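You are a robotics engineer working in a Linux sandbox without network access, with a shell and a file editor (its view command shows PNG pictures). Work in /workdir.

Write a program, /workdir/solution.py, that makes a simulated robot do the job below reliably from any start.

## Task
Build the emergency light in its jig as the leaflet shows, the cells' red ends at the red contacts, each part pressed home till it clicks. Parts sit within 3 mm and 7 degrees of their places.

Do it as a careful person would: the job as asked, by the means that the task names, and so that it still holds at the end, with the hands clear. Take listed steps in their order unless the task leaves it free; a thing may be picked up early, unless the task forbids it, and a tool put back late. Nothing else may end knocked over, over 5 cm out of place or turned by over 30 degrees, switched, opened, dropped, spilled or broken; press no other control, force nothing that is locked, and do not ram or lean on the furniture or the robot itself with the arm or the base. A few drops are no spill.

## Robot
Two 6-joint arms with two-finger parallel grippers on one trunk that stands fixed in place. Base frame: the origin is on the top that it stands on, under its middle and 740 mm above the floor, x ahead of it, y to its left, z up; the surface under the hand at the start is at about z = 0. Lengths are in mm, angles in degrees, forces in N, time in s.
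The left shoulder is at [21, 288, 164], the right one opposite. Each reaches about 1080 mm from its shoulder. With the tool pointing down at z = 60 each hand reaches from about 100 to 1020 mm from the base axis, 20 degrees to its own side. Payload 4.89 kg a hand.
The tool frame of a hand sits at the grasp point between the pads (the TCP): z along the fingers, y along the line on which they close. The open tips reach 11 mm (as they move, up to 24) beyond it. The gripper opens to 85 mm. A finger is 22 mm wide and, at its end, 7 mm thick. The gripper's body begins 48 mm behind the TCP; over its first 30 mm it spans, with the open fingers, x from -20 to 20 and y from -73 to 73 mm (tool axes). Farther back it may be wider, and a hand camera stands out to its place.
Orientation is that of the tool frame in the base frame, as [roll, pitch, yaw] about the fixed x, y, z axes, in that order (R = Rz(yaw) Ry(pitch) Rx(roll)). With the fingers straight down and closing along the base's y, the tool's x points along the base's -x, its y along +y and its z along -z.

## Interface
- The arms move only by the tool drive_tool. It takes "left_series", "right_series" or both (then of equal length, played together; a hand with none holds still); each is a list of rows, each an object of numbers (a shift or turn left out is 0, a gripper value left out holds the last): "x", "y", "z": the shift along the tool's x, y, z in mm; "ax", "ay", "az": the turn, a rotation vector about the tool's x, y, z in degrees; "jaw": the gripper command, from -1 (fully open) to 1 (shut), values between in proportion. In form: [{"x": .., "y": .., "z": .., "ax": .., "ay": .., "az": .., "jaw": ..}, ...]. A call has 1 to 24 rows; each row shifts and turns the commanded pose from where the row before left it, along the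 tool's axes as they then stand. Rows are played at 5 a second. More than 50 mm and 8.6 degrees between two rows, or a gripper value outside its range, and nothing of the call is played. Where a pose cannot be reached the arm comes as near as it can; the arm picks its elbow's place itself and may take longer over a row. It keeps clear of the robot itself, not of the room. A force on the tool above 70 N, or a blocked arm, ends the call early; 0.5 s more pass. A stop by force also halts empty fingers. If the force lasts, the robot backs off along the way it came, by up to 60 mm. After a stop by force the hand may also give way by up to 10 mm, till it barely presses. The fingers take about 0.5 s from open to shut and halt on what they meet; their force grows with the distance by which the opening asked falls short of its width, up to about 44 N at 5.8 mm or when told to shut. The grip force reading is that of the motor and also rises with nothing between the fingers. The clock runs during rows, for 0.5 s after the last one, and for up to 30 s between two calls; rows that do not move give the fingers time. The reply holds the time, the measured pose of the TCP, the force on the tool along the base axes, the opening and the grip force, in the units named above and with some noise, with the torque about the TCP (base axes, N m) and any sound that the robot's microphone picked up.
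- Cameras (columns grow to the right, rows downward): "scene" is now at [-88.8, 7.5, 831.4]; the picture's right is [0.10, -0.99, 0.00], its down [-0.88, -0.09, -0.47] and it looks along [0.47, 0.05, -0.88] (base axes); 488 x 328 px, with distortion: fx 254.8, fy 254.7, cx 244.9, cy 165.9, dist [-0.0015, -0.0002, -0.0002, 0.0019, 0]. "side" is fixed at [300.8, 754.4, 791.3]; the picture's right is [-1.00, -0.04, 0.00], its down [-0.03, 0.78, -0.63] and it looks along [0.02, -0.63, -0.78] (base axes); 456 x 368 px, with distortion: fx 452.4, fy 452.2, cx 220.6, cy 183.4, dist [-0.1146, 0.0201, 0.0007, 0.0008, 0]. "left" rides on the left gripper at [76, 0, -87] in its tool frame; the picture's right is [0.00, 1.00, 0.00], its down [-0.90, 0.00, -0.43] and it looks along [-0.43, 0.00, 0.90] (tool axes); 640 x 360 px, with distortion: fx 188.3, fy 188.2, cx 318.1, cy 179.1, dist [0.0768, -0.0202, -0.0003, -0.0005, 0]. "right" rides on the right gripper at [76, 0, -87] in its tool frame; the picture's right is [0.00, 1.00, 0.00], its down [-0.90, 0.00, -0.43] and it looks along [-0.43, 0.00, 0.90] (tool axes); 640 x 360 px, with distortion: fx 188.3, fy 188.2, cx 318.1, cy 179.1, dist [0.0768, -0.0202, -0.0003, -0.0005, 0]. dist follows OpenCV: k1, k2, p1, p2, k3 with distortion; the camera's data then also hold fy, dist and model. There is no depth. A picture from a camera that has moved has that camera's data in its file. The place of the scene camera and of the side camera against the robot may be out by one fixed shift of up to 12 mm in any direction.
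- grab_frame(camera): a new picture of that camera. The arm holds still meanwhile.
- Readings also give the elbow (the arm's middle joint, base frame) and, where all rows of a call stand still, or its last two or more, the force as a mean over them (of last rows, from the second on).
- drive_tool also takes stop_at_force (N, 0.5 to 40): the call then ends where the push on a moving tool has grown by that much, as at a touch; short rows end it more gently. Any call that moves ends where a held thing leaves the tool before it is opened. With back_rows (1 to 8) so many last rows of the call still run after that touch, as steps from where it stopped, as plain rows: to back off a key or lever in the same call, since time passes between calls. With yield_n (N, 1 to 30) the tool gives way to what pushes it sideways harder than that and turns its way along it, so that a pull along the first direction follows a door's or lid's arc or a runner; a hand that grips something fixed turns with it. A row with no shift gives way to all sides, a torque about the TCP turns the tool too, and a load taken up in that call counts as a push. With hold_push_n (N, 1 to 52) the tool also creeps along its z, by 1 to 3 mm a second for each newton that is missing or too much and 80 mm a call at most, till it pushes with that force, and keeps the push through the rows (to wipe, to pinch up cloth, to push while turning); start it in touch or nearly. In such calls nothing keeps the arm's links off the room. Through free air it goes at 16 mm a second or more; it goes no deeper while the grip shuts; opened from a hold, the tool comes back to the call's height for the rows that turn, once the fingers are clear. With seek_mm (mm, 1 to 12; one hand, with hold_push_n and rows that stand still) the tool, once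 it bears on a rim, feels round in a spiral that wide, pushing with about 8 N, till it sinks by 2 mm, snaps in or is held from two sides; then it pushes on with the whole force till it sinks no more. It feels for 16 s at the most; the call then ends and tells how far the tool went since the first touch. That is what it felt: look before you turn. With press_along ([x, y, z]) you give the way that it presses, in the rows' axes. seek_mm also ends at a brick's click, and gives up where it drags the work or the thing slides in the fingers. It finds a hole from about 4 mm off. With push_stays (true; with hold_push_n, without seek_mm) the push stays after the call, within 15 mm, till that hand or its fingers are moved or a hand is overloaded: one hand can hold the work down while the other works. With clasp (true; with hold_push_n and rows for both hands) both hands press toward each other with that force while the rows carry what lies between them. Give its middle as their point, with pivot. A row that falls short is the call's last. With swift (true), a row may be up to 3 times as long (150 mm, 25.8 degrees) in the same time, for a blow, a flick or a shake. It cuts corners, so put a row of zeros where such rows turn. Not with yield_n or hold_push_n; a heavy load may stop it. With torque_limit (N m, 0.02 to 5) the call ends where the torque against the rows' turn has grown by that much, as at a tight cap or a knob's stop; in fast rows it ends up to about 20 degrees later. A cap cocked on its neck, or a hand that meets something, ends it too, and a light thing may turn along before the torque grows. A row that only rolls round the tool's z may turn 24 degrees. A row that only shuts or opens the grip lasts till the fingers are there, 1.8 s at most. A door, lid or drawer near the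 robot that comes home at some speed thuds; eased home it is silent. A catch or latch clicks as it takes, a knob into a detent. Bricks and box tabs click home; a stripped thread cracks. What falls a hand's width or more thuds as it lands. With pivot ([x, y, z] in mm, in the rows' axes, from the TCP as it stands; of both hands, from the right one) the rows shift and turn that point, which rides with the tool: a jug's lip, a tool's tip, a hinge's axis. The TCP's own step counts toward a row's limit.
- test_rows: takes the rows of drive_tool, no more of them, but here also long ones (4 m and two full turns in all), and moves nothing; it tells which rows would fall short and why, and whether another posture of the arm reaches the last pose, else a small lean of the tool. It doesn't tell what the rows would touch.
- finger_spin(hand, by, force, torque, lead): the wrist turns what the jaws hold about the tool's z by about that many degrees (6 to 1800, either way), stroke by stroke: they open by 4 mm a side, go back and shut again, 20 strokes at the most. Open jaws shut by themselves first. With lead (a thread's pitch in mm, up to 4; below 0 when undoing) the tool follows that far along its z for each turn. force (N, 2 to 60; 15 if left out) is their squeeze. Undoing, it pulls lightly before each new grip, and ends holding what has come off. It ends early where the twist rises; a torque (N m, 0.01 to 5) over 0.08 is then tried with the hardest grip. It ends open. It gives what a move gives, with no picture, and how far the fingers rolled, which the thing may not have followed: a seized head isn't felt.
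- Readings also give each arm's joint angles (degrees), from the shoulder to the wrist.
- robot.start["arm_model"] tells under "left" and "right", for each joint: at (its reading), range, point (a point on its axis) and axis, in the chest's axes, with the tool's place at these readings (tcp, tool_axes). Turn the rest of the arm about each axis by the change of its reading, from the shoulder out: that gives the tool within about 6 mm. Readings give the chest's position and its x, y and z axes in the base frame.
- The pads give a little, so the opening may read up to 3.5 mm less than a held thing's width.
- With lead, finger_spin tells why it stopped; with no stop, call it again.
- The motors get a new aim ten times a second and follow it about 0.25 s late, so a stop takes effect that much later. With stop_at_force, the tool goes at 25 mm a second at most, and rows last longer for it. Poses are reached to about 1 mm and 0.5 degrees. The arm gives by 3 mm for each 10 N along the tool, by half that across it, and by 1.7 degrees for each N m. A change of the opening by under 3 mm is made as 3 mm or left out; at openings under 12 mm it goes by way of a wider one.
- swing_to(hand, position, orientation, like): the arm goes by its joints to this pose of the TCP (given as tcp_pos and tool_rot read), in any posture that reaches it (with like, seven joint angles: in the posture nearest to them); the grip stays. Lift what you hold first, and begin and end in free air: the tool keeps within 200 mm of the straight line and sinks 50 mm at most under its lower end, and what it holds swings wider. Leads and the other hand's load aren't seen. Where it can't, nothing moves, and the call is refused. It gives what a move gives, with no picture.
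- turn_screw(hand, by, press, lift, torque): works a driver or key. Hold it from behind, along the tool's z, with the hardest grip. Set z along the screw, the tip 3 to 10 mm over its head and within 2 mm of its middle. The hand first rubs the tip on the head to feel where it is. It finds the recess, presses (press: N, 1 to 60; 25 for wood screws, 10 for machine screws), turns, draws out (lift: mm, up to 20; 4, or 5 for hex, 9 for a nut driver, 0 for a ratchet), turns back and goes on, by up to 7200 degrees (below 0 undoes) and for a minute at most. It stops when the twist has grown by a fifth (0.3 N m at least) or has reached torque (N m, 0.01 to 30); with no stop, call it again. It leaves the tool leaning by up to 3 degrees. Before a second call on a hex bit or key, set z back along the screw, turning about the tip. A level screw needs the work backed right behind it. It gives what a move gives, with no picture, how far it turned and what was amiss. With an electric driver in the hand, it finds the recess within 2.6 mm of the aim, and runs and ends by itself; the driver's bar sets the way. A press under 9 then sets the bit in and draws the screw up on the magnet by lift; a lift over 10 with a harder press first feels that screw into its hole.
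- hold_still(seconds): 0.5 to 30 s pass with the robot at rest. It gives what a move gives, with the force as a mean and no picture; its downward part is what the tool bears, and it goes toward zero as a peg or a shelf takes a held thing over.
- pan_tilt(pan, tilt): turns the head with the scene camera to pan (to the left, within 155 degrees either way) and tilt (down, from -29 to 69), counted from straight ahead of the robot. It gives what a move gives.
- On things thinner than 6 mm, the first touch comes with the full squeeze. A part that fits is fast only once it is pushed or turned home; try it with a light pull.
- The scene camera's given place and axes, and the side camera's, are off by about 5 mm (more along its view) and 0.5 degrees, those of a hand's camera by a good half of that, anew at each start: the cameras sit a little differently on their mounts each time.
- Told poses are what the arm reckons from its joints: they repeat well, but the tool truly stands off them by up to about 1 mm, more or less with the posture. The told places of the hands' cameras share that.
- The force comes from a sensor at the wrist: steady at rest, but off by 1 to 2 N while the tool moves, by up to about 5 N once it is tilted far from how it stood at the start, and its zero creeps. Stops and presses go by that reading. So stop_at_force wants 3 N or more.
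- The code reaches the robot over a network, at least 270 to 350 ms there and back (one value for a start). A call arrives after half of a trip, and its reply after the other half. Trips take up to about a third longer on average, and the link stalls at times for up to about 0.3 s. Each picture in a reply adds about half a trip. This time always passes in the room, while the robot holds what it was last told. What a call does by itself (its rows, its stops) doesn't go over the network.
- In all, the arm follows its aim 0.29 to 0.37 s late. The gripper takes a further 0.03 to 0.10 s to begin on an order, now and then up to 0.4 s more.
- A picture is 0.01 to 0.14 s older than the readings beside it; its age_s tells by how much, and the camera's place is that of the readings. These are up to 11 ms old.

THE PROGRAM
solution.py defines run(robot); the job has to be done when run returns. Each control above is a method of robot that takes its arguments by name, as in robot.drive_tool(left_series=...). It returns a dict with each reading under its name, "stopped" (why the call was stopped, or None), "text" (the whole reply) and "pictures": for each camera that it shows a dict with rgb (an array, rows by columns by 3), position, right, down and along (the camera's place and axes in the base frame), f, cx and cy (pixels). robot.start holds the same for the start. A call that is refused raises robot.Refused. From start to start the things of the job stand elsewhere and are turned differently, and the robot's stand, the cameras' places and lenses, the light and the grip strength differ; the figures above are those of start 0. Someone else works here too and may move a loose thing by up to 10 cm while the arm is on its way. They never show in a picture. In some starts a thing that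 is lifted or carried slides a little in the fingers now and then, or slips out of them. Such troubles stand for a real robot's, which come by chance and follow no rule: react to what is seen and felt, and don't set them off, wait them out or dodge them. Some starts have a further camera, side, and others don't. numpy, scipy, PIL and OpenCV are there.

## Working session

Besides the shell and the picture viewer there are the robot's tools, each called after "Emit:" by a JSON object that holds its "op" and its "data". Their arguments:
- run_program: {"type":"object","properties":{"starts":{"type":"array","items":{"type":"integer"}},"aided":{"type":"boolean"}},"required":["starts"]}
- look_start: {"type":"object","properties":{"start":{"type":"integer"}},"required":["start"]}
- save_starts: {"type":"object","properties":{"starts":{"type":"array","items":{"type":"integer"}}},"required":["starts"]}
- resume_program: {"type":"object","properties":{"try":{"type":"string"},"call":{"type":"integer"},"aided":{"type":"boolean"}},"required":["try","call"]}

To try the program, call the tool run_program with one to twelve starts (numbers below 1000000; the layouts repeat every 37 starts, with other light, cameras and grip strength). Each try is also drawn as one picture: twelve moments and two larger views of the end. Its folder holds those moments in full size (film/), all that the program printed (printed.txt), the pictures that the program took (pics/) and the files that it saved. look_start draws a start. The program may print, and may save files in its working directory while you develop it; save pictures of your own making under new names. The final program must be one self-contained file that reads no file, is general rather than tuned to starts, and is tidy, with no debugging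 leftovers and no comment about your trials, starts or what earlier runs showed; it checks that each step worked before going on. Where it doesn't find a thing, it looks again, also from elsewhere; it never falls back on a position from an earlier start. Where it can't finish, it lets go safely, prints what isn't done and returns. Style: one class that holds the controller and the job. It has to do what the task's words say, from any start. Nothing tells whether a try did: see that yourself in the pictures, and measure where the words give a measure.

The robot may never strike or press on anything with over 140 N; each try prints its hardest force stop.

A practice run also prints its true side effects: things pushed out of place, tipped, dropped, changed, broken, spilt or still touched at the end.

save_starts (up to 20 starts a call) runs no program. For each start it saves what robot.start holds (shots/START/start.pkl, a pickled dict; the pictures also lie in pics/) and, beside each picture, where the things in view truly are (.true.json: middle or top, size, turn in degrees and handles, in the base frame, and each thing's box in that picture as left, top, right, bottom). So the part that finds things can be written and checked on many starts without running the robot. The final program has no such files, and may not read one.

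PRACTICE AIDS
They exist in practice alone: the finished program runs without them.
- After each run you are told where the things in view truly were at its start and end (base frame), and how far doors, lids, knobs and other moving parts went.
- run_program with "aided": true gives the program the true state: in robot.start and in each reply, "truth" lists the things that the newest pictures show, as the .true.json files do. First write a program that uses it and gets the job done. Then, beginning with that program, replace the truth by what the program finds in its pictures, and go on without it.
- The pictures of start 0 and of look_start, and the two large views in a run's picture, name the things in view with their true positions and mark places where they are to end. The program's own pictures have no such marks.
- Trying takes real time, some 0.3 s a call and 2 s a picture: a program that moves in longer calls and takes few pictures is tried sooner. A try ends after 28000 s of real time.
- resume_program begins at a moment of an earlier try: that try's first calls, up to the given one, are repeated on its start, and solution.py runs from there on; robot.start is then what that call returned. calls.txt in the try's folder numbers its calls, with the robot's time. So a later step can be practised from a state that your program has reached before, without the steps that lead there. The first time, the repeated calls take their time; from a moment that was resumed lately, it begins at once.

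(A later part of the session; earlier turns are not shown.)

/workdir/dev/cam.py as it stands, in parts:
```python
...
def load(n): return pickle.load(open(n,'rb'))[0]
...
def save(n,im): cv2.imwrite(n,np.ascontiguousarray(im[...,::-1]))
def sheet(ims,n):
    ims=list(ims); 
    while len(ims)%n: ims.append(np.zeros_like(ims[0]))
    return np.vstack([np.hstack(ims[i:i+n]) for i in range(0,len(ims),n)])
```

```bash
cd /workdir/dev; cut -c1-140 ../runs/010_start0/printed.txt | sed -n 43,52p; python3 - <<'E'
from cam import *
d='../runs/010_start0/'
ims=[]
for n in ['v_end','v_mid','v_pre','v_hand','v_side','v_side2','v_hover','v_done','s_hover']:
    p=load(d+n+'.pkl'); ims.append(np.clip(p['rgb'][:300]*1.3,0,255).astype(np.uint8))
save('/tmp/a.png',sheet(ims,3))
ims=[]
for d,n in [(10,x) for x in ['f_pre','f_hand','p_hover','p_done','d0_pre','d0_hover']]+[(9,x) for x in ['g0_pre','g0_hover','g0_end','t_pre','t_hover','t_done','b_pre','b_hover','b_done','c1_pre','c1_hover','c1_done']]:
    p=load(f'../runs/{d:03d}_start0/'+n+'.pkl'); ims.append(np.clip(cv2.resize(p['rgb'][130:290,240:400],None,fx=2,fy=2,interpolation=cv2.INTER_CUBIC)*1.3,0,255).astype(np.uint8))
save('/tmp/b.png',sheet(ims,6))
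E
```

```text
move [350.  -50.   54.6] -> r [350.2, -49.5, 60.8] [179.9, 0.1, 180.0] F [0.0, 0.1, 0.7] w 30.1 43.6 t 191.2 stopped in row 6 (right hand): 
d0 seat [350.  -50.   57.6]
   push 10 r [350.4, -49.5, 60.7] [179.9, 0.1, 180.0] F [-1.8, -1.4, 8.8] w 30.1 44.1 t 193.1
   push 20 r [350.6, -49.4, 60.6] [179.9, 0.2, 180.0] F [-4.2, -3.3, 19.0] w 30.1 43.1 t 195.0
   push 30 r [350.4, -49.8, 58.4] [179.9, 0.2, -179.9] F [-6.1, -4.6, 29.0] w 30.1 43.6 t 196.9 heard: snap
   push 45 r [350.3, -49.6, 57.4] [180.0, 0.2, -179.8] F [-9.5, -7.5, 46.8] w 30.1 44.3 t 198.9
grip 40 r [350.4, -49.5, 57.3] [180.0, 0.1, -179.9] F [0.1, 0.1, 0.4] w 40.3 0.0 t 201.1
risen r [349.5, -49.8, 80.8] [180.0, 0.2, -179.9] F [0.0, 0.5, -0.4] w 40.3 0.0 t 202.8
move [ 244. -364.  130.] -> r [249.7, -348.0, 130.5] [179.8, 0.2, -179.9] F [0.0, 0.5, 0.0] w 40.3 0.0 t 207.1 right hand out of reach, appr
move [ 244. -364.  133.] -> r [249.8, -349.0, 130.4] [-180.0, 0.1, -179.9] F [-0.3, 0.6, 0.4] w 40.3 0.0 t 208.2 right hand out of reach, ap
```

View /tmp/a.png

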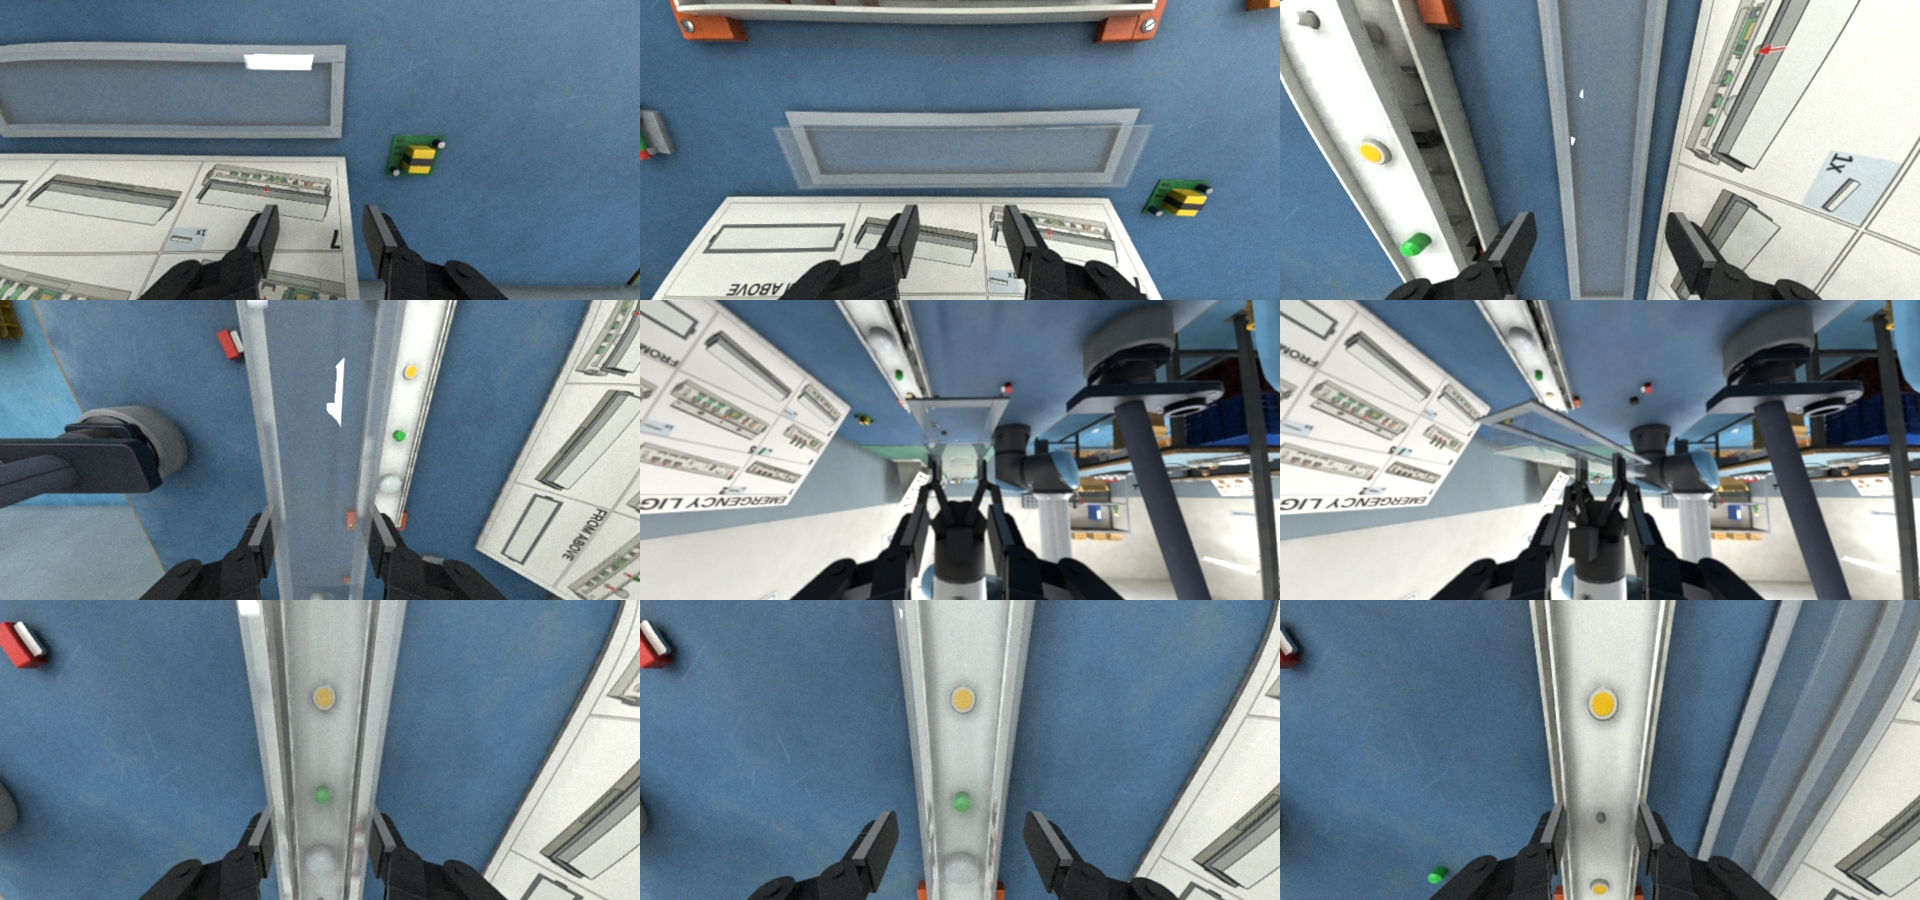

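View /tmp/b.png

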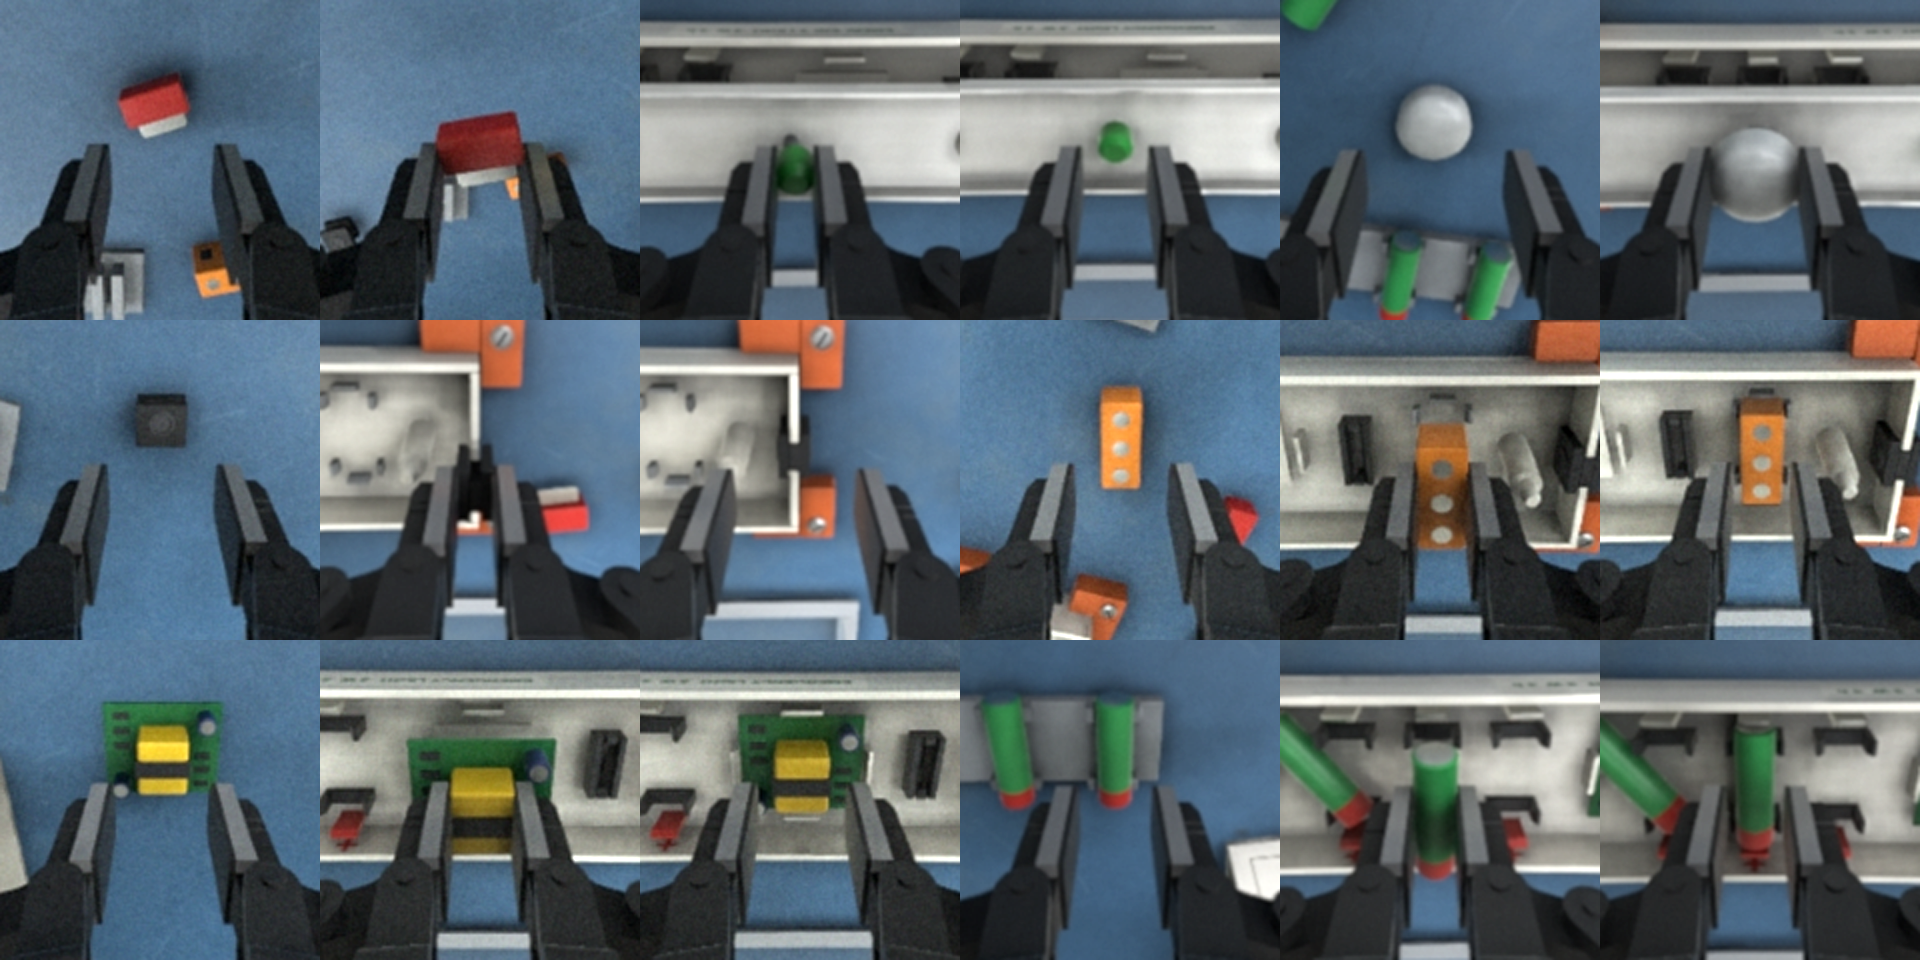

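```bash
cd /workdir; ls; ls dev runs shots | head -120; cat dev/base.py; cat dev/cam.py; cat dev/kin.py; cat dev/truth.py
```

```text
dev
pics
runs
shots
solution.py
start0
dev:
aid1.py
aid2.py
base.py
cam.py
kin.py
tri.py
truth.py

runs:
002_start1
004_start0
005_start0
006_start0
007_start0
008_start0
009_start0
010_start0

shots:
0
1
10
11
12
13
14
15
16
17
18
19
2
20
21
22
23
24
25
26
27
28
29
3
30
31
32
33
34
35
36
4
5
6
7
8
9
import numpy as np, cv2, pickle
from scipy.spatial.transform import Rotation as Rot
CAM = np.array([76., 0, -87]); ALONG = np.array([-.43, 0, .903])
def rot_of(rpy): return Rot.from_euler('xyz', rpy, degrees=True).as_matrix()
def rx(a): return Rot.from_euler('x', a, degrees=True).as_matrix()
def ry(a): return Rot.from_euler('y', a, degrees=True).as_matrix()
def rz(a): return Rot.from_euler('z', a, degrees=True).as_matrix()
def down(yaw=0., pitch=0.): return rz(yaw) @ ry(-pitch) @ np.diag([-1., 1., -1.])
def reach(w): return 24 - 57.15 * (1 - np.sqrt(1 - (w / 114.3 - .087) ** 2))
def jaw(w): return float(np.clip(1 - w / 42.5, -1, 1))
class B:
    def __init__(s, robot):
        s.r = robot; s.last = robot.start
        s.cmd = {h: s.pose(h) for h in ('left', 'right')}
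    def pose(s, h): return np.array(s.last[h + '_tcp_pos'], float), rot_of(s.last[h + '_tool_rot'])
    def rows(s, p0, R0, p1, R1, step=45., turn=8.):
        rv = Rot.from_matrix(R0.T @ R1).as_rotvec(degrees=True)
        n = max(1, int(np.ceil(np.linalg.norm(p1 - p0) / step)), int(np.ceil(np.linalg.norm(rv) / turn)))
        out = []; R = R0.copy(); dR = Rot.from_rotvec(rv / n, degrees=True).as_matrix()
        for i in range(n):
            d = R.T @ (p1 - p0) / n
            out.append(dict(x=d[0], y=d[1], z=d[2], ax=rv[0] / n, ay=rv[1] / n, az=rv[2] / n)); R = R @ dR
        return [{k: float(v) for k, v in r.items()} for r in out]
    def log(s, tag, h):
        r = s.last
        extra = [l for l in r['text'].split('\n') if not l.startswith(('left_', 'right_', 'chest', 'head', 'clock', 'left joints', 'right joints'))]
        print(tag, h[0], r[h + '_tcp_pos'], r[h + '_tool_rot'], 'F', r[h + '_force'], 'w', r[h + '_gripper_width'], r[h + '_grasp_force'], 't', r['clock'], *[e[:150] for e in extra if not e.startswith('hardest')])
    def drive(s, h, rows, **k):
        s.last = s.r.drive_tool(**{h + '_series': rows}, **k); return s.last
    def sync(s, h): s.cmd[h] = s.pose(h)
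    def move(s, h, p, R=None, w=None, step=45., turn=8., settle=0, quiet=True, **k):
        p0, R0 = s.cmd[h]; R = R0 if R is None else R; p = np.array(p, float)
        rows = s.rows(p0, R0, p, R, step, turn) + [{'x': 0.}] * settle
        if w is not None: rows[0]['jaw'] = jaw(w)
        for i in range(0, len(rows), 24):
            s.drive(h, rows[i:i + 24], **k)
            if s.last['stopped']: break
        s.cmd[h] = (p, R)
        off = np.linalg.norm(s.pose(h)[0] - p)
        if s.last['stopped'] or off > 4: s.sync(h)
        if not quiet or s.last['stopped'] or off > 4: s.log(f'move {np.round(p, 1)} ->', h)
    def up(s, h, z, **k): p = s.cmd[h][0]; s.move(h, [p[0], p[1], z], **k)
    def grip(s, h, w): s.drive(h, [dict(jaw=jaw(w))]); s.log(f'grip {w}', h)
    def grab(s, cam, name):
        r = s.r.grab_frame(camera=cam); p = r['pictures'][cam]
        pickle.dump((p, r.get('truth'), {h: s.pose(h) for h in ('left', 'right')}, {h: s.last[h + '_gripper_width'] for h in ('left', 'right')}), open(name + '.pkl', 'wb')); return p
    def thing(s, name, i=0):
        t = [t for t in s.r.start['truth'] if name in t['name']][i]; return np.array(t['centre'], float), t['yaw']
import numpy as np, cv2, pickle
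def K(p): return np.array([[p['f'],0,p['cx']],[0,p.get('fy',p['f']),p['cy']],[0,0,1.]])
def axes(p):
    A=np.array([p['right'],p['down'],p['along']],float); u,_,v=np.linalg.svd(A); return u@v
def proj(p,P):
    P=np.asarray(P,float); q=(P-p['position'])@axes(p).T; x=q[...,0]/q[...,2]; y=q[...,1]/q[...,2]
    k1,k2,p1,p2,k3=p['dist']; r=x*x+y*y; g=1+k1*r+k2*r*r+k3*r**3
    return np.stack([p['cx']+p['f']*(x*g+2*p1*x*y+p2*(r+2*x*x)), p['cy']+p['fy']*(y*g+p1*(r+2*y*y)+2*p2*x*y)],-1)
def ray(p,uv):
    uv=np.asarray(uv,float).reshape(-1,1,2)
    n=cv2.undistortPointsIter(uv,K(p),np.array(p['dist']),None,None,(3,50,1e-8)).reshape(-1,2)
    d=np.c_[n,np.ones(len(n))]@axes(p); return d/np.linalg.norm(d,axis=1)[:,None]
def on_z(p,uv,z):
    d=ray(p,uv); return p['position']+d*((z-p['position'][2])/d[:,2])[:,None]
def ortho(p,c,z,half,res=0.2,yaw=0):
    # rows: +x up ; columns: -y to the right (as the robot sees it)
    a=np.arange(-half[0],half[0],res)+res/2; b=np.arange(-half[1],half[1],res)+res/2
    U,V=np.meshgrid(-a,-b,indexing='ij'); cs,sn=np.cos(np.radians(yaw)),np.sin(np.radians(yaw))
    P=np.stack([c[0]+cs*U-sn*V,c[1]+sn*U+cs*V,np.full_like(U,z)],-1); m=proj(p,P).astype(np.float32)
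    return cv2.remap(p['rgb'],m[...,0],m[...,1],cv2.INTER_CUBIC)
def load(n): return pickle.load(open(n,'rb'))[0]
def zoom(p,P,half=40,k=6,g=1.5):
    u,v=proj(p,P); M=np.array([[k,0,-k*(u-half)],[0,k,-k*(v-half)]],float)
    return np.clip(cv2.warpAffine(p['rgb'],M,(2*half*k,2*half*k),flags=cv2.INTER_CUBIC)*float(g),0,255).astype(np.uint8)
def save(n,im): cv2.imwrite(n,np.ascontiguousarray(im[...,::-1]))
def sheet(ims,n):
    ims=list(ims); 
    while len(ims)%n: ims.append(np.zeros_like(ims[0]))
    return np.vstack([np.hstack(ims[i:i+n]) for i in range(0,len(ims),n)])
import numpy as np
from scipy.spatial.transform import Rotation as Rot
def skew(a): return np.array([[0,-a[2],a[1]],[a[2],0,-a[0]],[-a[1],a[0],0]])
class Arm:
    def __init__(s,start,h):
        m=start['arm_model'][h]; k=[0,1,3,4,5,6]; c=np.array(start['chest position'])
        s.at=np.array(m['at'])[k]; s.range=np.array(m['range'])[k]; s.pt=np.array(m['point'])[k]+c
        s.ax=np.array(m['axis'])[k]; s.ax/=np.linalg.norm(s.ax,axis=1)[:,None]; s.tcp=np.array(m['tcp'])+c; s.R=np.array(m['tool_axes']).T
        s.K=[skew(a) for a in s.ax]
    def fk(s,q):
        R=np.eye(3); t=np.zeros(3); P=[];A=[]
        for i,a in enumerate(np.radians(q-s.at)):
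            P.append(R@s.pt[i]+t); A.append(R@s.ax[i]); K=s.K[i]
            J=np.eye(3)+np.sin(a)*K+(1-np.cos(a))*K@K
            t=t+R@(s.pt[i]-J@s.pt[i]); R=R@J
        return R@s.tcp+t,R@s.R,np.array(P),np.array(A)
    def ik(s,p,R,q):
        q=np.array(q,float)
        for _ in range(40):
            p1,R1,P,A=s.fk(q); e=np.r_[p-p1,200*Rot.from_matrix(R@R1.T).as_rotvec()]
            if np.linalg.norm(e)<.3: return q
            J=np.vstack([np.cross(A,p1-P).T,200*A.T]); d=np.linalg.solve(J.T@J+4*np.eye(6),J.T@e)
            q+=np.degrees(d*min(1,.3/abs(d).max()))
        return None
import json,numpy as np
def things(s):
    out=[]
    for c in ['scene','side','left','right']:
        for x in json.load(open(f'/workdir/shots/{s%37}/pics/000_{c}.true.json'))['things']:
            if not any(o['name']==x['name'] and o['centre']==x['centre'] for o in out): out.append(x)
    return out
```

```bash
cd /workdir; cat dev/aid2.py; cat dev/tri.py
```

```text
class A(B):
    H = np.array([350., 20, 0])
    def goto(s, h, p, R, w=None, z=130):
        if s.cmd[h][0][2] < z - 1: s.up(h, z)
        s.move(h, [p[0], p[1], max(z, p[2])], R, w=w); s.move(h, p + [0, 0, 3], R); s.move(h, p, R, settle=2)
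    def park(s, h): s.up(h, 200); s.move(h, [400, 330 if h == 'left' else -240, 220], down(0))
    def fresh(s, h, name, c):
        s.goto(h, np.array([c[0], c[1], 130.]), down(0)); r = s.r.grab_frame(camera=h)
        t = min((t for t in r['truth'] if name in t['name']), key=lambda t: np.linalg.norm(np.array(t['centre'][:2]) - c[:2]))
        print('truth', t['name'], t['centre'], t['yaw'], t['tilt'], t['foot_top_z']); return np.array(t['centre']), t['yaw']
    def pick(s, h, c, R, w, tip, ox=0., open_=16, name=None):
        p = np.array([c[0], c[1], tip]) - R @ [ox, 0, reach(w)]
        if name: s.goto(h, p + [0, 0, 35], R, w=min(85, w + open_)); s.grab(h, name + '_pre'); s.move(h, p, R, settle=2)
        else: s.goto(h, p, R, w=min(85, w + open_))
        s.grip(h, 0); s.up(h, 130)
    def push(s, h, fs=(10, 20, 30, 45)):
        for f in fs:
            s.drive(h, [{'x': 0.}] * 5, hold_push_n=f); s.log(f'   push {f}', h)
    def press(s, h, R, p, name, fs=(10, 20, 30, 45), hover=22):
        s.goto(h, np.array(p) + [0, 0, hover], R); s.log('hover', h); s.grab(h, name + '_hover')
        s.move(h, np.array(p) - [0, 0, 3], R, step=3, stop_at_force=4.); s.sync(h); print(f'{name} seat {np.round(p,1)}')
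        s.push(h, fs)
    def rise(s, h, dz=40):
        s.drive(h, [dict(z=-dz / 2), dict(z=-dz / 2), dict(x=0), dict(x=0)]); s.log('risen', h); s.sync(h)
    def release(s, h, w, name):
        s.grip(h, w); s.rise(h); s.grab(h, name + '_done')
    def handover(s, top, zc, depth, thick, name):
        P = np.array([250., 30, 130]); Rg = down(90, -45)
        s.move('left', P - Rg @ [top, 0, zc], Rg, settle=2)
        z = -Rg[:, 0]; y = -Rg[:, 2]; Rr = np.c_[np.cross(y, z), y, z]
        p = P + z * (depth - 24)
        s.move('right', p - z * 45, Rr, w=thick + 12, settle=2); s.grab('right', name + '_ho_r'); s.grab('left', name + '_ho_l')
        s.move('right', p, Rr, settle=2); s.grab('left', name + '_ho_l2')
        s.grip('right', 0); s.grip('left', 45)
        s.move('left', s.cmd['left'][0] - Rg[:, 2] * 60); s.park('left')


def run(robot):
    b = A(robot); H = b.H
    b.park('left'); b.park('right')
    for k in range(3):
        c, yaw = b.fresh('left', 'fuse', np.array([389, 221]))
        b.pick('left', c + [0, 3, 0], down(yaw + 90), 22, 1.5, 0, 10)
        if b.last['left_gripper_width'] > 10: break
    b.goto('left', np.array([450, 330, 25.5]), down(90 - 160)); b.grip('left', 35)
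    c, yaw = b.fresh('left', 'fuse', np.array([450, 330]))
    b.move('left', [c[0], c[1], 130], down(100))
    b.pick('left', c, down(yaw), 26, 1.5, 7, 10, name='f'); b.grab('left', 'f_hand')
    b.handover(18, reach(26) + 1.5 - 6, 9, 12, 'f')
    b.press('right', down(0), H + [0, 72, 26 - 9 + 24], 'f', hover=28); b.release('right', 18, 'f'); b.park('right')
    c, yaw = b.fresh('left', 'strip', np.array([248, 4]))
    b.pick('left', c, down(yaw), 46, 1.5, name='s')
    b.press('left', down(-90), H + [0, 0, 31 + 1.5 + reach(46)], 's', hover=16); b.release('left', 56, 's'); b.park('left')
    c, yaw = b.fresh('right', 'cap', np.array([176, -90]))
    b.pick('right', c, down(0), 13, 4, name='p')
    b.press('right', down(0), H + [0, 0, 33 + 4 + 24], 'p', hover=15); b.release('right', 22, 'p')
    for i, (c, Y) in enumerate([([383, -272], -70), ([244, -364], 70)]):
        c, yaw = b.fresh('right', 'dome', np.array(c))
        b.pick('right', c, down(0), 30, 1.5, name=f'd{i}')
        b.press('right', down(0), H + [0, Y, 33 + 1.5 + reach(30)], f'd{i}', hover=15); b.release('right', 40, f'd{i}')
    b.park('right')
    c, yaw = b.fresh('left', 'cover', np.array([489, 53]))
    b.goto('left', np.array([c[0] + 70, c[1] + 140, 110]), down(0)); b.grab('left', 'v_end')
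    b.goto('left', np.array([c[0] + 20, c[1], 110]), down(0)); b.grab('left', 'v_mid')
    b.pick('left', c, down(yaw), 62, 15, open_=20, name='v')
    b.goto('left', np.array([250, 0, 200]), down(-90)); b.grab('left', 'v_hand')
    Rv = down(90, 60); b.move('right', np.array([250, -160, 175]) - Rv @ (CAM + ry(22) @ ALONG * 150), Rv); b.grab('right', 'v_side'); 
    b.move('left', [250, 0, 200], down(-60)); b.grab('right', 'v_side2'); b.move('left', [250, 0, 200], down(-90)); b.park('right')
    b.press('left', down(-90), H + [0, 0, 24 + 12 + reach(62)], 'v', hover=30); b.release('left', 80, 'v'); b.park('left')
from cam import *
def tri(obs):
    A=np.zeros((3,3)); b=np.zeros(3)
    for p,uv in obs:
        d=ray(p,uv)[0]; M=np.eye(3)-np.outer(d,d); A+=M; b+=M@p['position']
    X=np.linalg.solve(A,b); return X,[np.round(proj(p,X)-uv,2) for p,uv in obs]
def grid(im,half,res,step=10):
    im=im.copy()
    for a in range(-200,201,step):
        r=int(round((half[0]-a)/res)); c=int(round((half[1]-a)/res))
        if 0<=r<im.shape[0]: im[r,::4]=(255,0,255); cv2.putText(im,str(a),(0,r),0,.4,(255,255,0))
        if 0<=c<im.shape[1]: im[::4,c]=(255,0,255); cv2.putText(im,str(a),(c,10),0,.4,(255,255,0))
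    return im
```

View /workdir/start0/pics/000_scene.png

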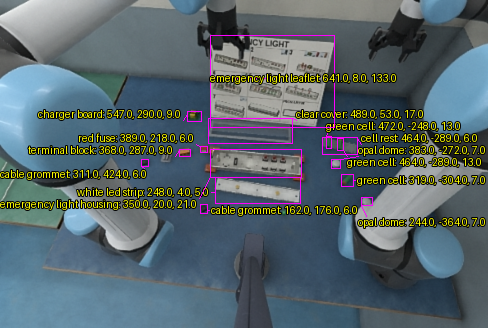

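View /workdir/start0/pics/000_left.png

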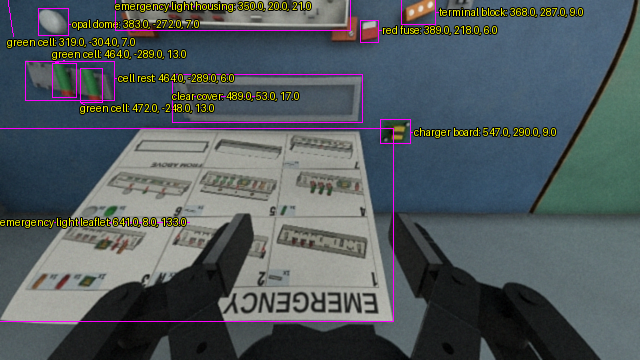

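```bash
cd /workdir; cat shots/0/pics/000_scene.true.json | head -c 5000; echo; ls runs/010_start0 runs/009_start0 runs/005_start0; python -c "
import pickle
s=pickle.load(open('shots/0/start.pkl','rb'))
print(s.keys()); print(s['arm_model']); print({k:(v if k!='rgb' else v.shape) for k,v in s['pictures']['left'].items()})"
```

```text
{"time_s": 0.0, "things": [{"name": "white led strip", "centre": [248.0, 4.0, 5.0], "size": [290.0, 46.0, 9.0], "yaw": -93.0, "tilt": 0, "foot_top_z": [0.0, 9.0], "box": [215, 177, 300, 203]}, {"name": "green cell", "centre": [472.0, -248.0, 13.0], "size": [14.0, 50.0, 14.0], "yaw": -100.0, "tilt": 8, "foot_top_z": [5.0, 21.0], "box": [326, 136, 331, 148]}, {"name": "green cell", "centre": [464.0, -289.0, 13.0], "size": [14.0, 50.0, 14.0], "yaw": -100.0, "tilt": 7, "foot_top_z": [5.0, 21.0], "box": [337, 138, 343, 150]}, {"name": "green cell", "centre": [319.0, -304.0, 7.0], "size": [14.0, 50.0, 14.0], "yaw": 51.0, "tilt": 0, "foot_top_z": [0.0, 14.0], "box": [341, 174, 353, 186]}, {"name": "charger board", "centre": [547.0, 290.0, 9.0], "size": [50.0, 44.0, 19.0], "yaw": -92.0, "tilt": 0, "foot_top_z": [0.0, 19.0], "box": [187, 111, 201, 121]}, {"name": "red fuse", "centre": [389.0, 218.0, 6.0], "size": [12.0, 26.0, 22.0], "yaw": -172.0, "tilt": 90, "foot_top_z": [0.0, 12.0], "box": [200, 146, 207, 152]}, {"name": "terminal block", "centre": [368.0, 287.0, 9.0], "size": [16.0, 40.0, 18.0], "yaw": -162.0, "tilt": 0, "foot_top_z": [0.0, 18.0], "box": [179, 149, 190, 156]}, {"name": "cable grommet", "centre": [311.0, 424.0, 6.0], "size": [12.0, 20.0, 19.0], "yaw": -163.0, "tilt": 90, "foot_top_z": [0.0, 12.0], "box": [141, 159, 148, 166]}, {"name": "cable grommet", "centre": [162.0, 176.0, 6.0], "size": [12.0, 20.0, 19.0], "yaw": -149.0, "tilt":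 90, "foot_top_z": [0.0, 12.0], "box": [200, 204, 207, 213]}, {"name": "opal dome", "centre": [383.0, -272.0, 7.0], "size": [30.0, 30.0, 14.0], "yaw": -133.0, "tilt": 0, "foot_top_z": [0.0, 14.0], "box": [331, 159, 340, 168]}, {"name": "opal dome", "centre": [244.0, -364.0, 7.0], "size": [30.0, 30.0, 14.0], "yaw": -70.0, "tilt": 0, "foot_top_z": [0.0, 14.0], "box": [361, 197, 372, 205]}, {"name": "pilot cap", "centre": [176.0, -90.0, 7.0], "size": [13.0, 13.0, 13.0], "yaw": 53.0, "tilt": 0, "foot_top_z": [0.0, 13.0]}, {"name": "clear cover", "centre": [489.0, 53.0, 17.0], "size": [320.0, 74.0, 34.0], "yaw": -90.0, "tilt": 0, "foot_top_z": [0.0, 35.0], "box": [208, 118, 292, 143]}, {"name": "emergency light leaflet", "centre": [641.0, 8.0, 133.0], "size": [420.0, 193.0, 265.0], "yaw": -90.0, "tilt": 0, "foot_top_z": [0.0, 265.0], "box": [210, 35, 334, 127]}, {"name": "cell rest", "centre": [464.0, -289.0, 6.0], "size": [124.0, 40.0, 12.0], "yaw": -100.0, "tilt": 0, "foot_top_z": [0.0, 12.0], "box": [322, 137, 357, 154]}, {"name": "emergency light housing", "centre": [350.0, 20.0, 21.0], "size": [320.0, 74.0, 41.0], "yaw": -90.0, "tilt": 0, "foot_top_z": [0.0, 41.0], "box": [210, 149, 301, 177]}]}
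runs/005_start0:
board0.pkl
board0.png
board1.pkl
board1.png
board2.pkl
board2.png
calls.txt
film
film.png
fuse0.pkl
fuse0.png
fuse1.pkl
fuse1.png
fuse2.pkl
fuse2.png
grom0.pkl
grom0.png
grom1.pkl
grom1.png
grom2.pkl
grom2.png
leaf00.pkl
leaf00.png
leaf01.pkl
leaf01.png
leaf02.pkl
leaf02.png
leaf10.pkl
leaf10.png
leaf11.pkl
leaf11.png
leaf12.pkl
leaf12.png
leaf20.pkl
leaf20.png
leaf21.pkl
leaf21.png
leaf22.pkl
leaf22.png
pics
printed.txt
solution.py
stand0.pkl
stand0.png
stand1.pkl
stand1.png
stand2.pkl
stand2.png
strip0.pkl
strip0.png
strip1.pkl
strip1.png
strip2.pkl
strip2.png
term0.pkl
term0.png
term1.pkl
term1.png
term2.pkl
term2.png
top0.pkl
top0.png
top1.pkl
top1.png
top2.pkl
top2.png
top3.pkl
top3.png
top4.pkl
top4.png
top5.pkl
top5.png
top6.pkl
top6.png
top7.pkl
top7.png
top8.pkl
top8.png
top9.pkl
top9.png

runs/009_start0:
b_done.pkl
b_hover.pkl
b_pre.pkl
c0_done.pkl
c0_hover.pkl
c0_pre.pkl
c1_done.pkl
c1_hover.pkl
c1_pre.pkl
c2_done.pkl
c2_hover.pkl
c2_pre.pkl
calls.txt
f_done.pkl
f_hand.pkl
f_ho_l.pkl
f_ho_l2.pkl
f_ho_r.pkl
f_hover.pkl
f_pre.pkl
film
film.png
g0_done.pkl
g0_end.pkl
g0_hand.pkl
g0_ho_l.pkl
g0_ho_l2.pkl
g0_ho_r.pkl
g0_hover.pkl
g0_pre.pkl
g0p_hover.pkl
g1_done.pkl
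g1_end.pkl
g1_hand.pkl
g1_ho_l.pkl
g1_ho_l2.pkl
g1_ho_r.pkl
g1_hover.pkl
g1_pre.pkl
g1p_hover.pkl
pics
printed.txt
solution.py
t_done.pkl
t_hover.pkl
t_pre.pkl

runs/010_start0:
calls.txt
d0_done.pkl
d0_hover.pkl
d0_pre.pkl
d1_done.pkl
d1_hover.pkl
d1_pre.pkl
f_done.pkl
f_hand.pkl
f_ho_l.pkl
f_ho_l2.pkl
f_ho_r.pkl
f_hover.pkl
f_pre.pkl
film
film.png
p_done.pkl
p_hover.pkl
p_pre.pkl
pics
printed.txt
s_done.pkl
s_hover.pkl
s_pre.pkl
solution.py
v_done.pkl
v_end.pkl
v_hand.pkl
v_hover.pkl
v_mid.pkl
v_pre.pkl
v_side.pkl
v_side2.pkl
dict_keys(['stopped', 'text', 'clock', 'left_tcp_pos', 'left_tool_rot', 'left_force', 'left_torque', 'left_gripper_width', 'left_grasp_force', 'left_joint angles', 'left_elbow', 'right_tcp_pos', 'right_tool_rot', 'right_force', 'right_torque', 'right_gripper_width', 'right_grasp_force', 'right_joint angles', 'right_elbow', 'chest position', 'chest axes', 'head pan, tilt', 'pictures', 'arm_model'])
{'left': {'at': [16.27, 7.14, 0.0, 88.46, 95.6, 89.98, 16.29], 'range': [[-170.0, 170.0], [-95.0, 112.0], [0.0, 0.0], [2.0, 164.0], [-66.0, 273.0], [-170.0, 170.0], [-175.0, 175.0]], 'point': [[60.0, 420.0, 0.0], [21.3, 287.5, 0.0], [21.3, 287.5, 0.0], [108.7, 398.5, 421.7], [483.2, 289.2, 383.5], [447.7, 167.3, 383.5], [543.7, 139.2, 283.5]], 'axis': [[0.0, 0.0, -1.0], [0.2802, 0.9599, 0.0], [0.0, 0.0, 0.0], [0.2802, 0.9599, 0.0], [-0.2802, -0.9599, 0.0], [0.9599, -0.2802, 0.0001], [0.0, 0.0003, 1.0]], 'slides': [False, False, False, False, False, False, False], 'tcp': [543.7, 139.2, 141.5], 'tool_axes': [[-1.0, -0.0004, 0.0], [-0.0004, 1.0, -0.0003], [0.0, -0.0003, -1.0]]}, 'right': {'at': [-8.06, 11.68, 0.0, 89.74, 101.52, 90.19, -8.09], 'range': [[-170.0, 170.0], [-95.0, 112.0], [0.0, 0.0], [2.0, 164.0], [-66.0, 273.0], [-170.0, 170.0], [-175.0, 175.0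]], 'point': [[60.0, -420.0, 0.0], [79.3, -283.4, 0.0], [79.3, -283.4, 0.0], [146.1, -425.1, 416.2], [526.6, -479.0, 338.6], [544.4, -353.3, 338.6], [643.5, -367.6, 238.8]], 'axis': [[0.0, 0.0, 1.0], [0.1402, 0.9901, 0.0], [0.0, 0.0, 0.0], [0.1402, 0.9901, 0.0], [-0.1402, -0.9901, 0.0], [-0.9901, 0.1402, -0.0017], [0.0012, -0.0035, -1.0]], 'slides': [False, False, False, False, False, False, False], 'tcp': [643.7, -368.1, 96.8], 'tool_axes': [[-1.0, -0.0005, -0.0012], [-0.0005, 1.0, -0.0035], [0.0012, -0.0035, -1.0]]}}
{'position': array([467.6, 139. , 392.9]), 'right': array([-4.0e-04,  1.0e+00, -1.4e-03]), 'down': array([0.9028, 0.001 , 0.4301]), 'along': array([ 0.4301, -0.0011, -0.9028]), 'f': 188.3, 'cx': 318.1, 'cy': 179.1, 'fy': 188.2, 'dist': array([ 0.0768, -0.0202, -0.0003, -0.0005,  0.    ]), 'model': 'radial', 'age_s': 0.089, 'rgb': (360, 640, 3)}
```

```bash
cd /workdir/dev; mkdir -p ../pics; python -c "
from cam import *
R='../runs/'
ims=[load(R+'005_start0/top%d.pkl'%i)['rgb'] for i in range(10)]
save('../pics/a.png',np.clip(sheet(ims[:6],2)*1.4,0,255).astype(np.uint8))
for i in range(10):
    p=load(R+'005_start0/top%d.pkl'%i); print(i,p['position'],p['along'],p['right'])
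ims=[load(R+'009_start0/%s.pkl'%n)['rgb'] for n in ['g0_pre','g0_hand','g0_ho_r','g0_ho_l','g0_hover','g0_done']]
save('../pics/b.png',np.clip(sheet(ims,2)*1.4,0,255).astype(np.uint8))
"
```

```text
0 [350.4 165.4 146.1] [ 0.4233  0.0027 -0.906 ] [-0.0032  1.      0.0014]
1 [348.9 130.3 145.3] [ 0.4323 -0.0043 -0.9018] [ 0.0055  1.     -0.0021]
2 [350.4 100.  145.3] [ 4.324e-01 -1.000e-04 -9.017e-01] [-0.0037  1.     -0.002 ]
3 [349.2  66.6 145. ] [ 0.4327 -0.0118 -0.9015] [ 0.0047  0.9999 -0.0109]
4 [350.5  30.3 146.4] [ 0.4241 -0.0014 -0.9056] [-0.0049  1.     -0.004 ]
5 [349.6  -1.  145.9] [ 4.320e-01 -1.000e-04 -9.018e-01] [-0.0046  1.     -0.0023]
6 [349.8 -29.7 145.7] [ 4.322e-01 -6.000e-04 -9.018e-01] [0.004  1.     0.0013]
7 [350.  -59.7 144.8] [ 4.322e-01 -8.000e-04 -9.018e-01] [0.0039 1.     0.0011]
8 [350.2 -95.1 145.8] [ 0.4246  0.0021 -0.9054] [-5.2e-03  1.0e+00 -1.0e-04]
9 [ 350.  -124.6  145.6] [ 0.4331 -0.0089 -0.9013] [ 0.0036  1.     -0.008 ]
```

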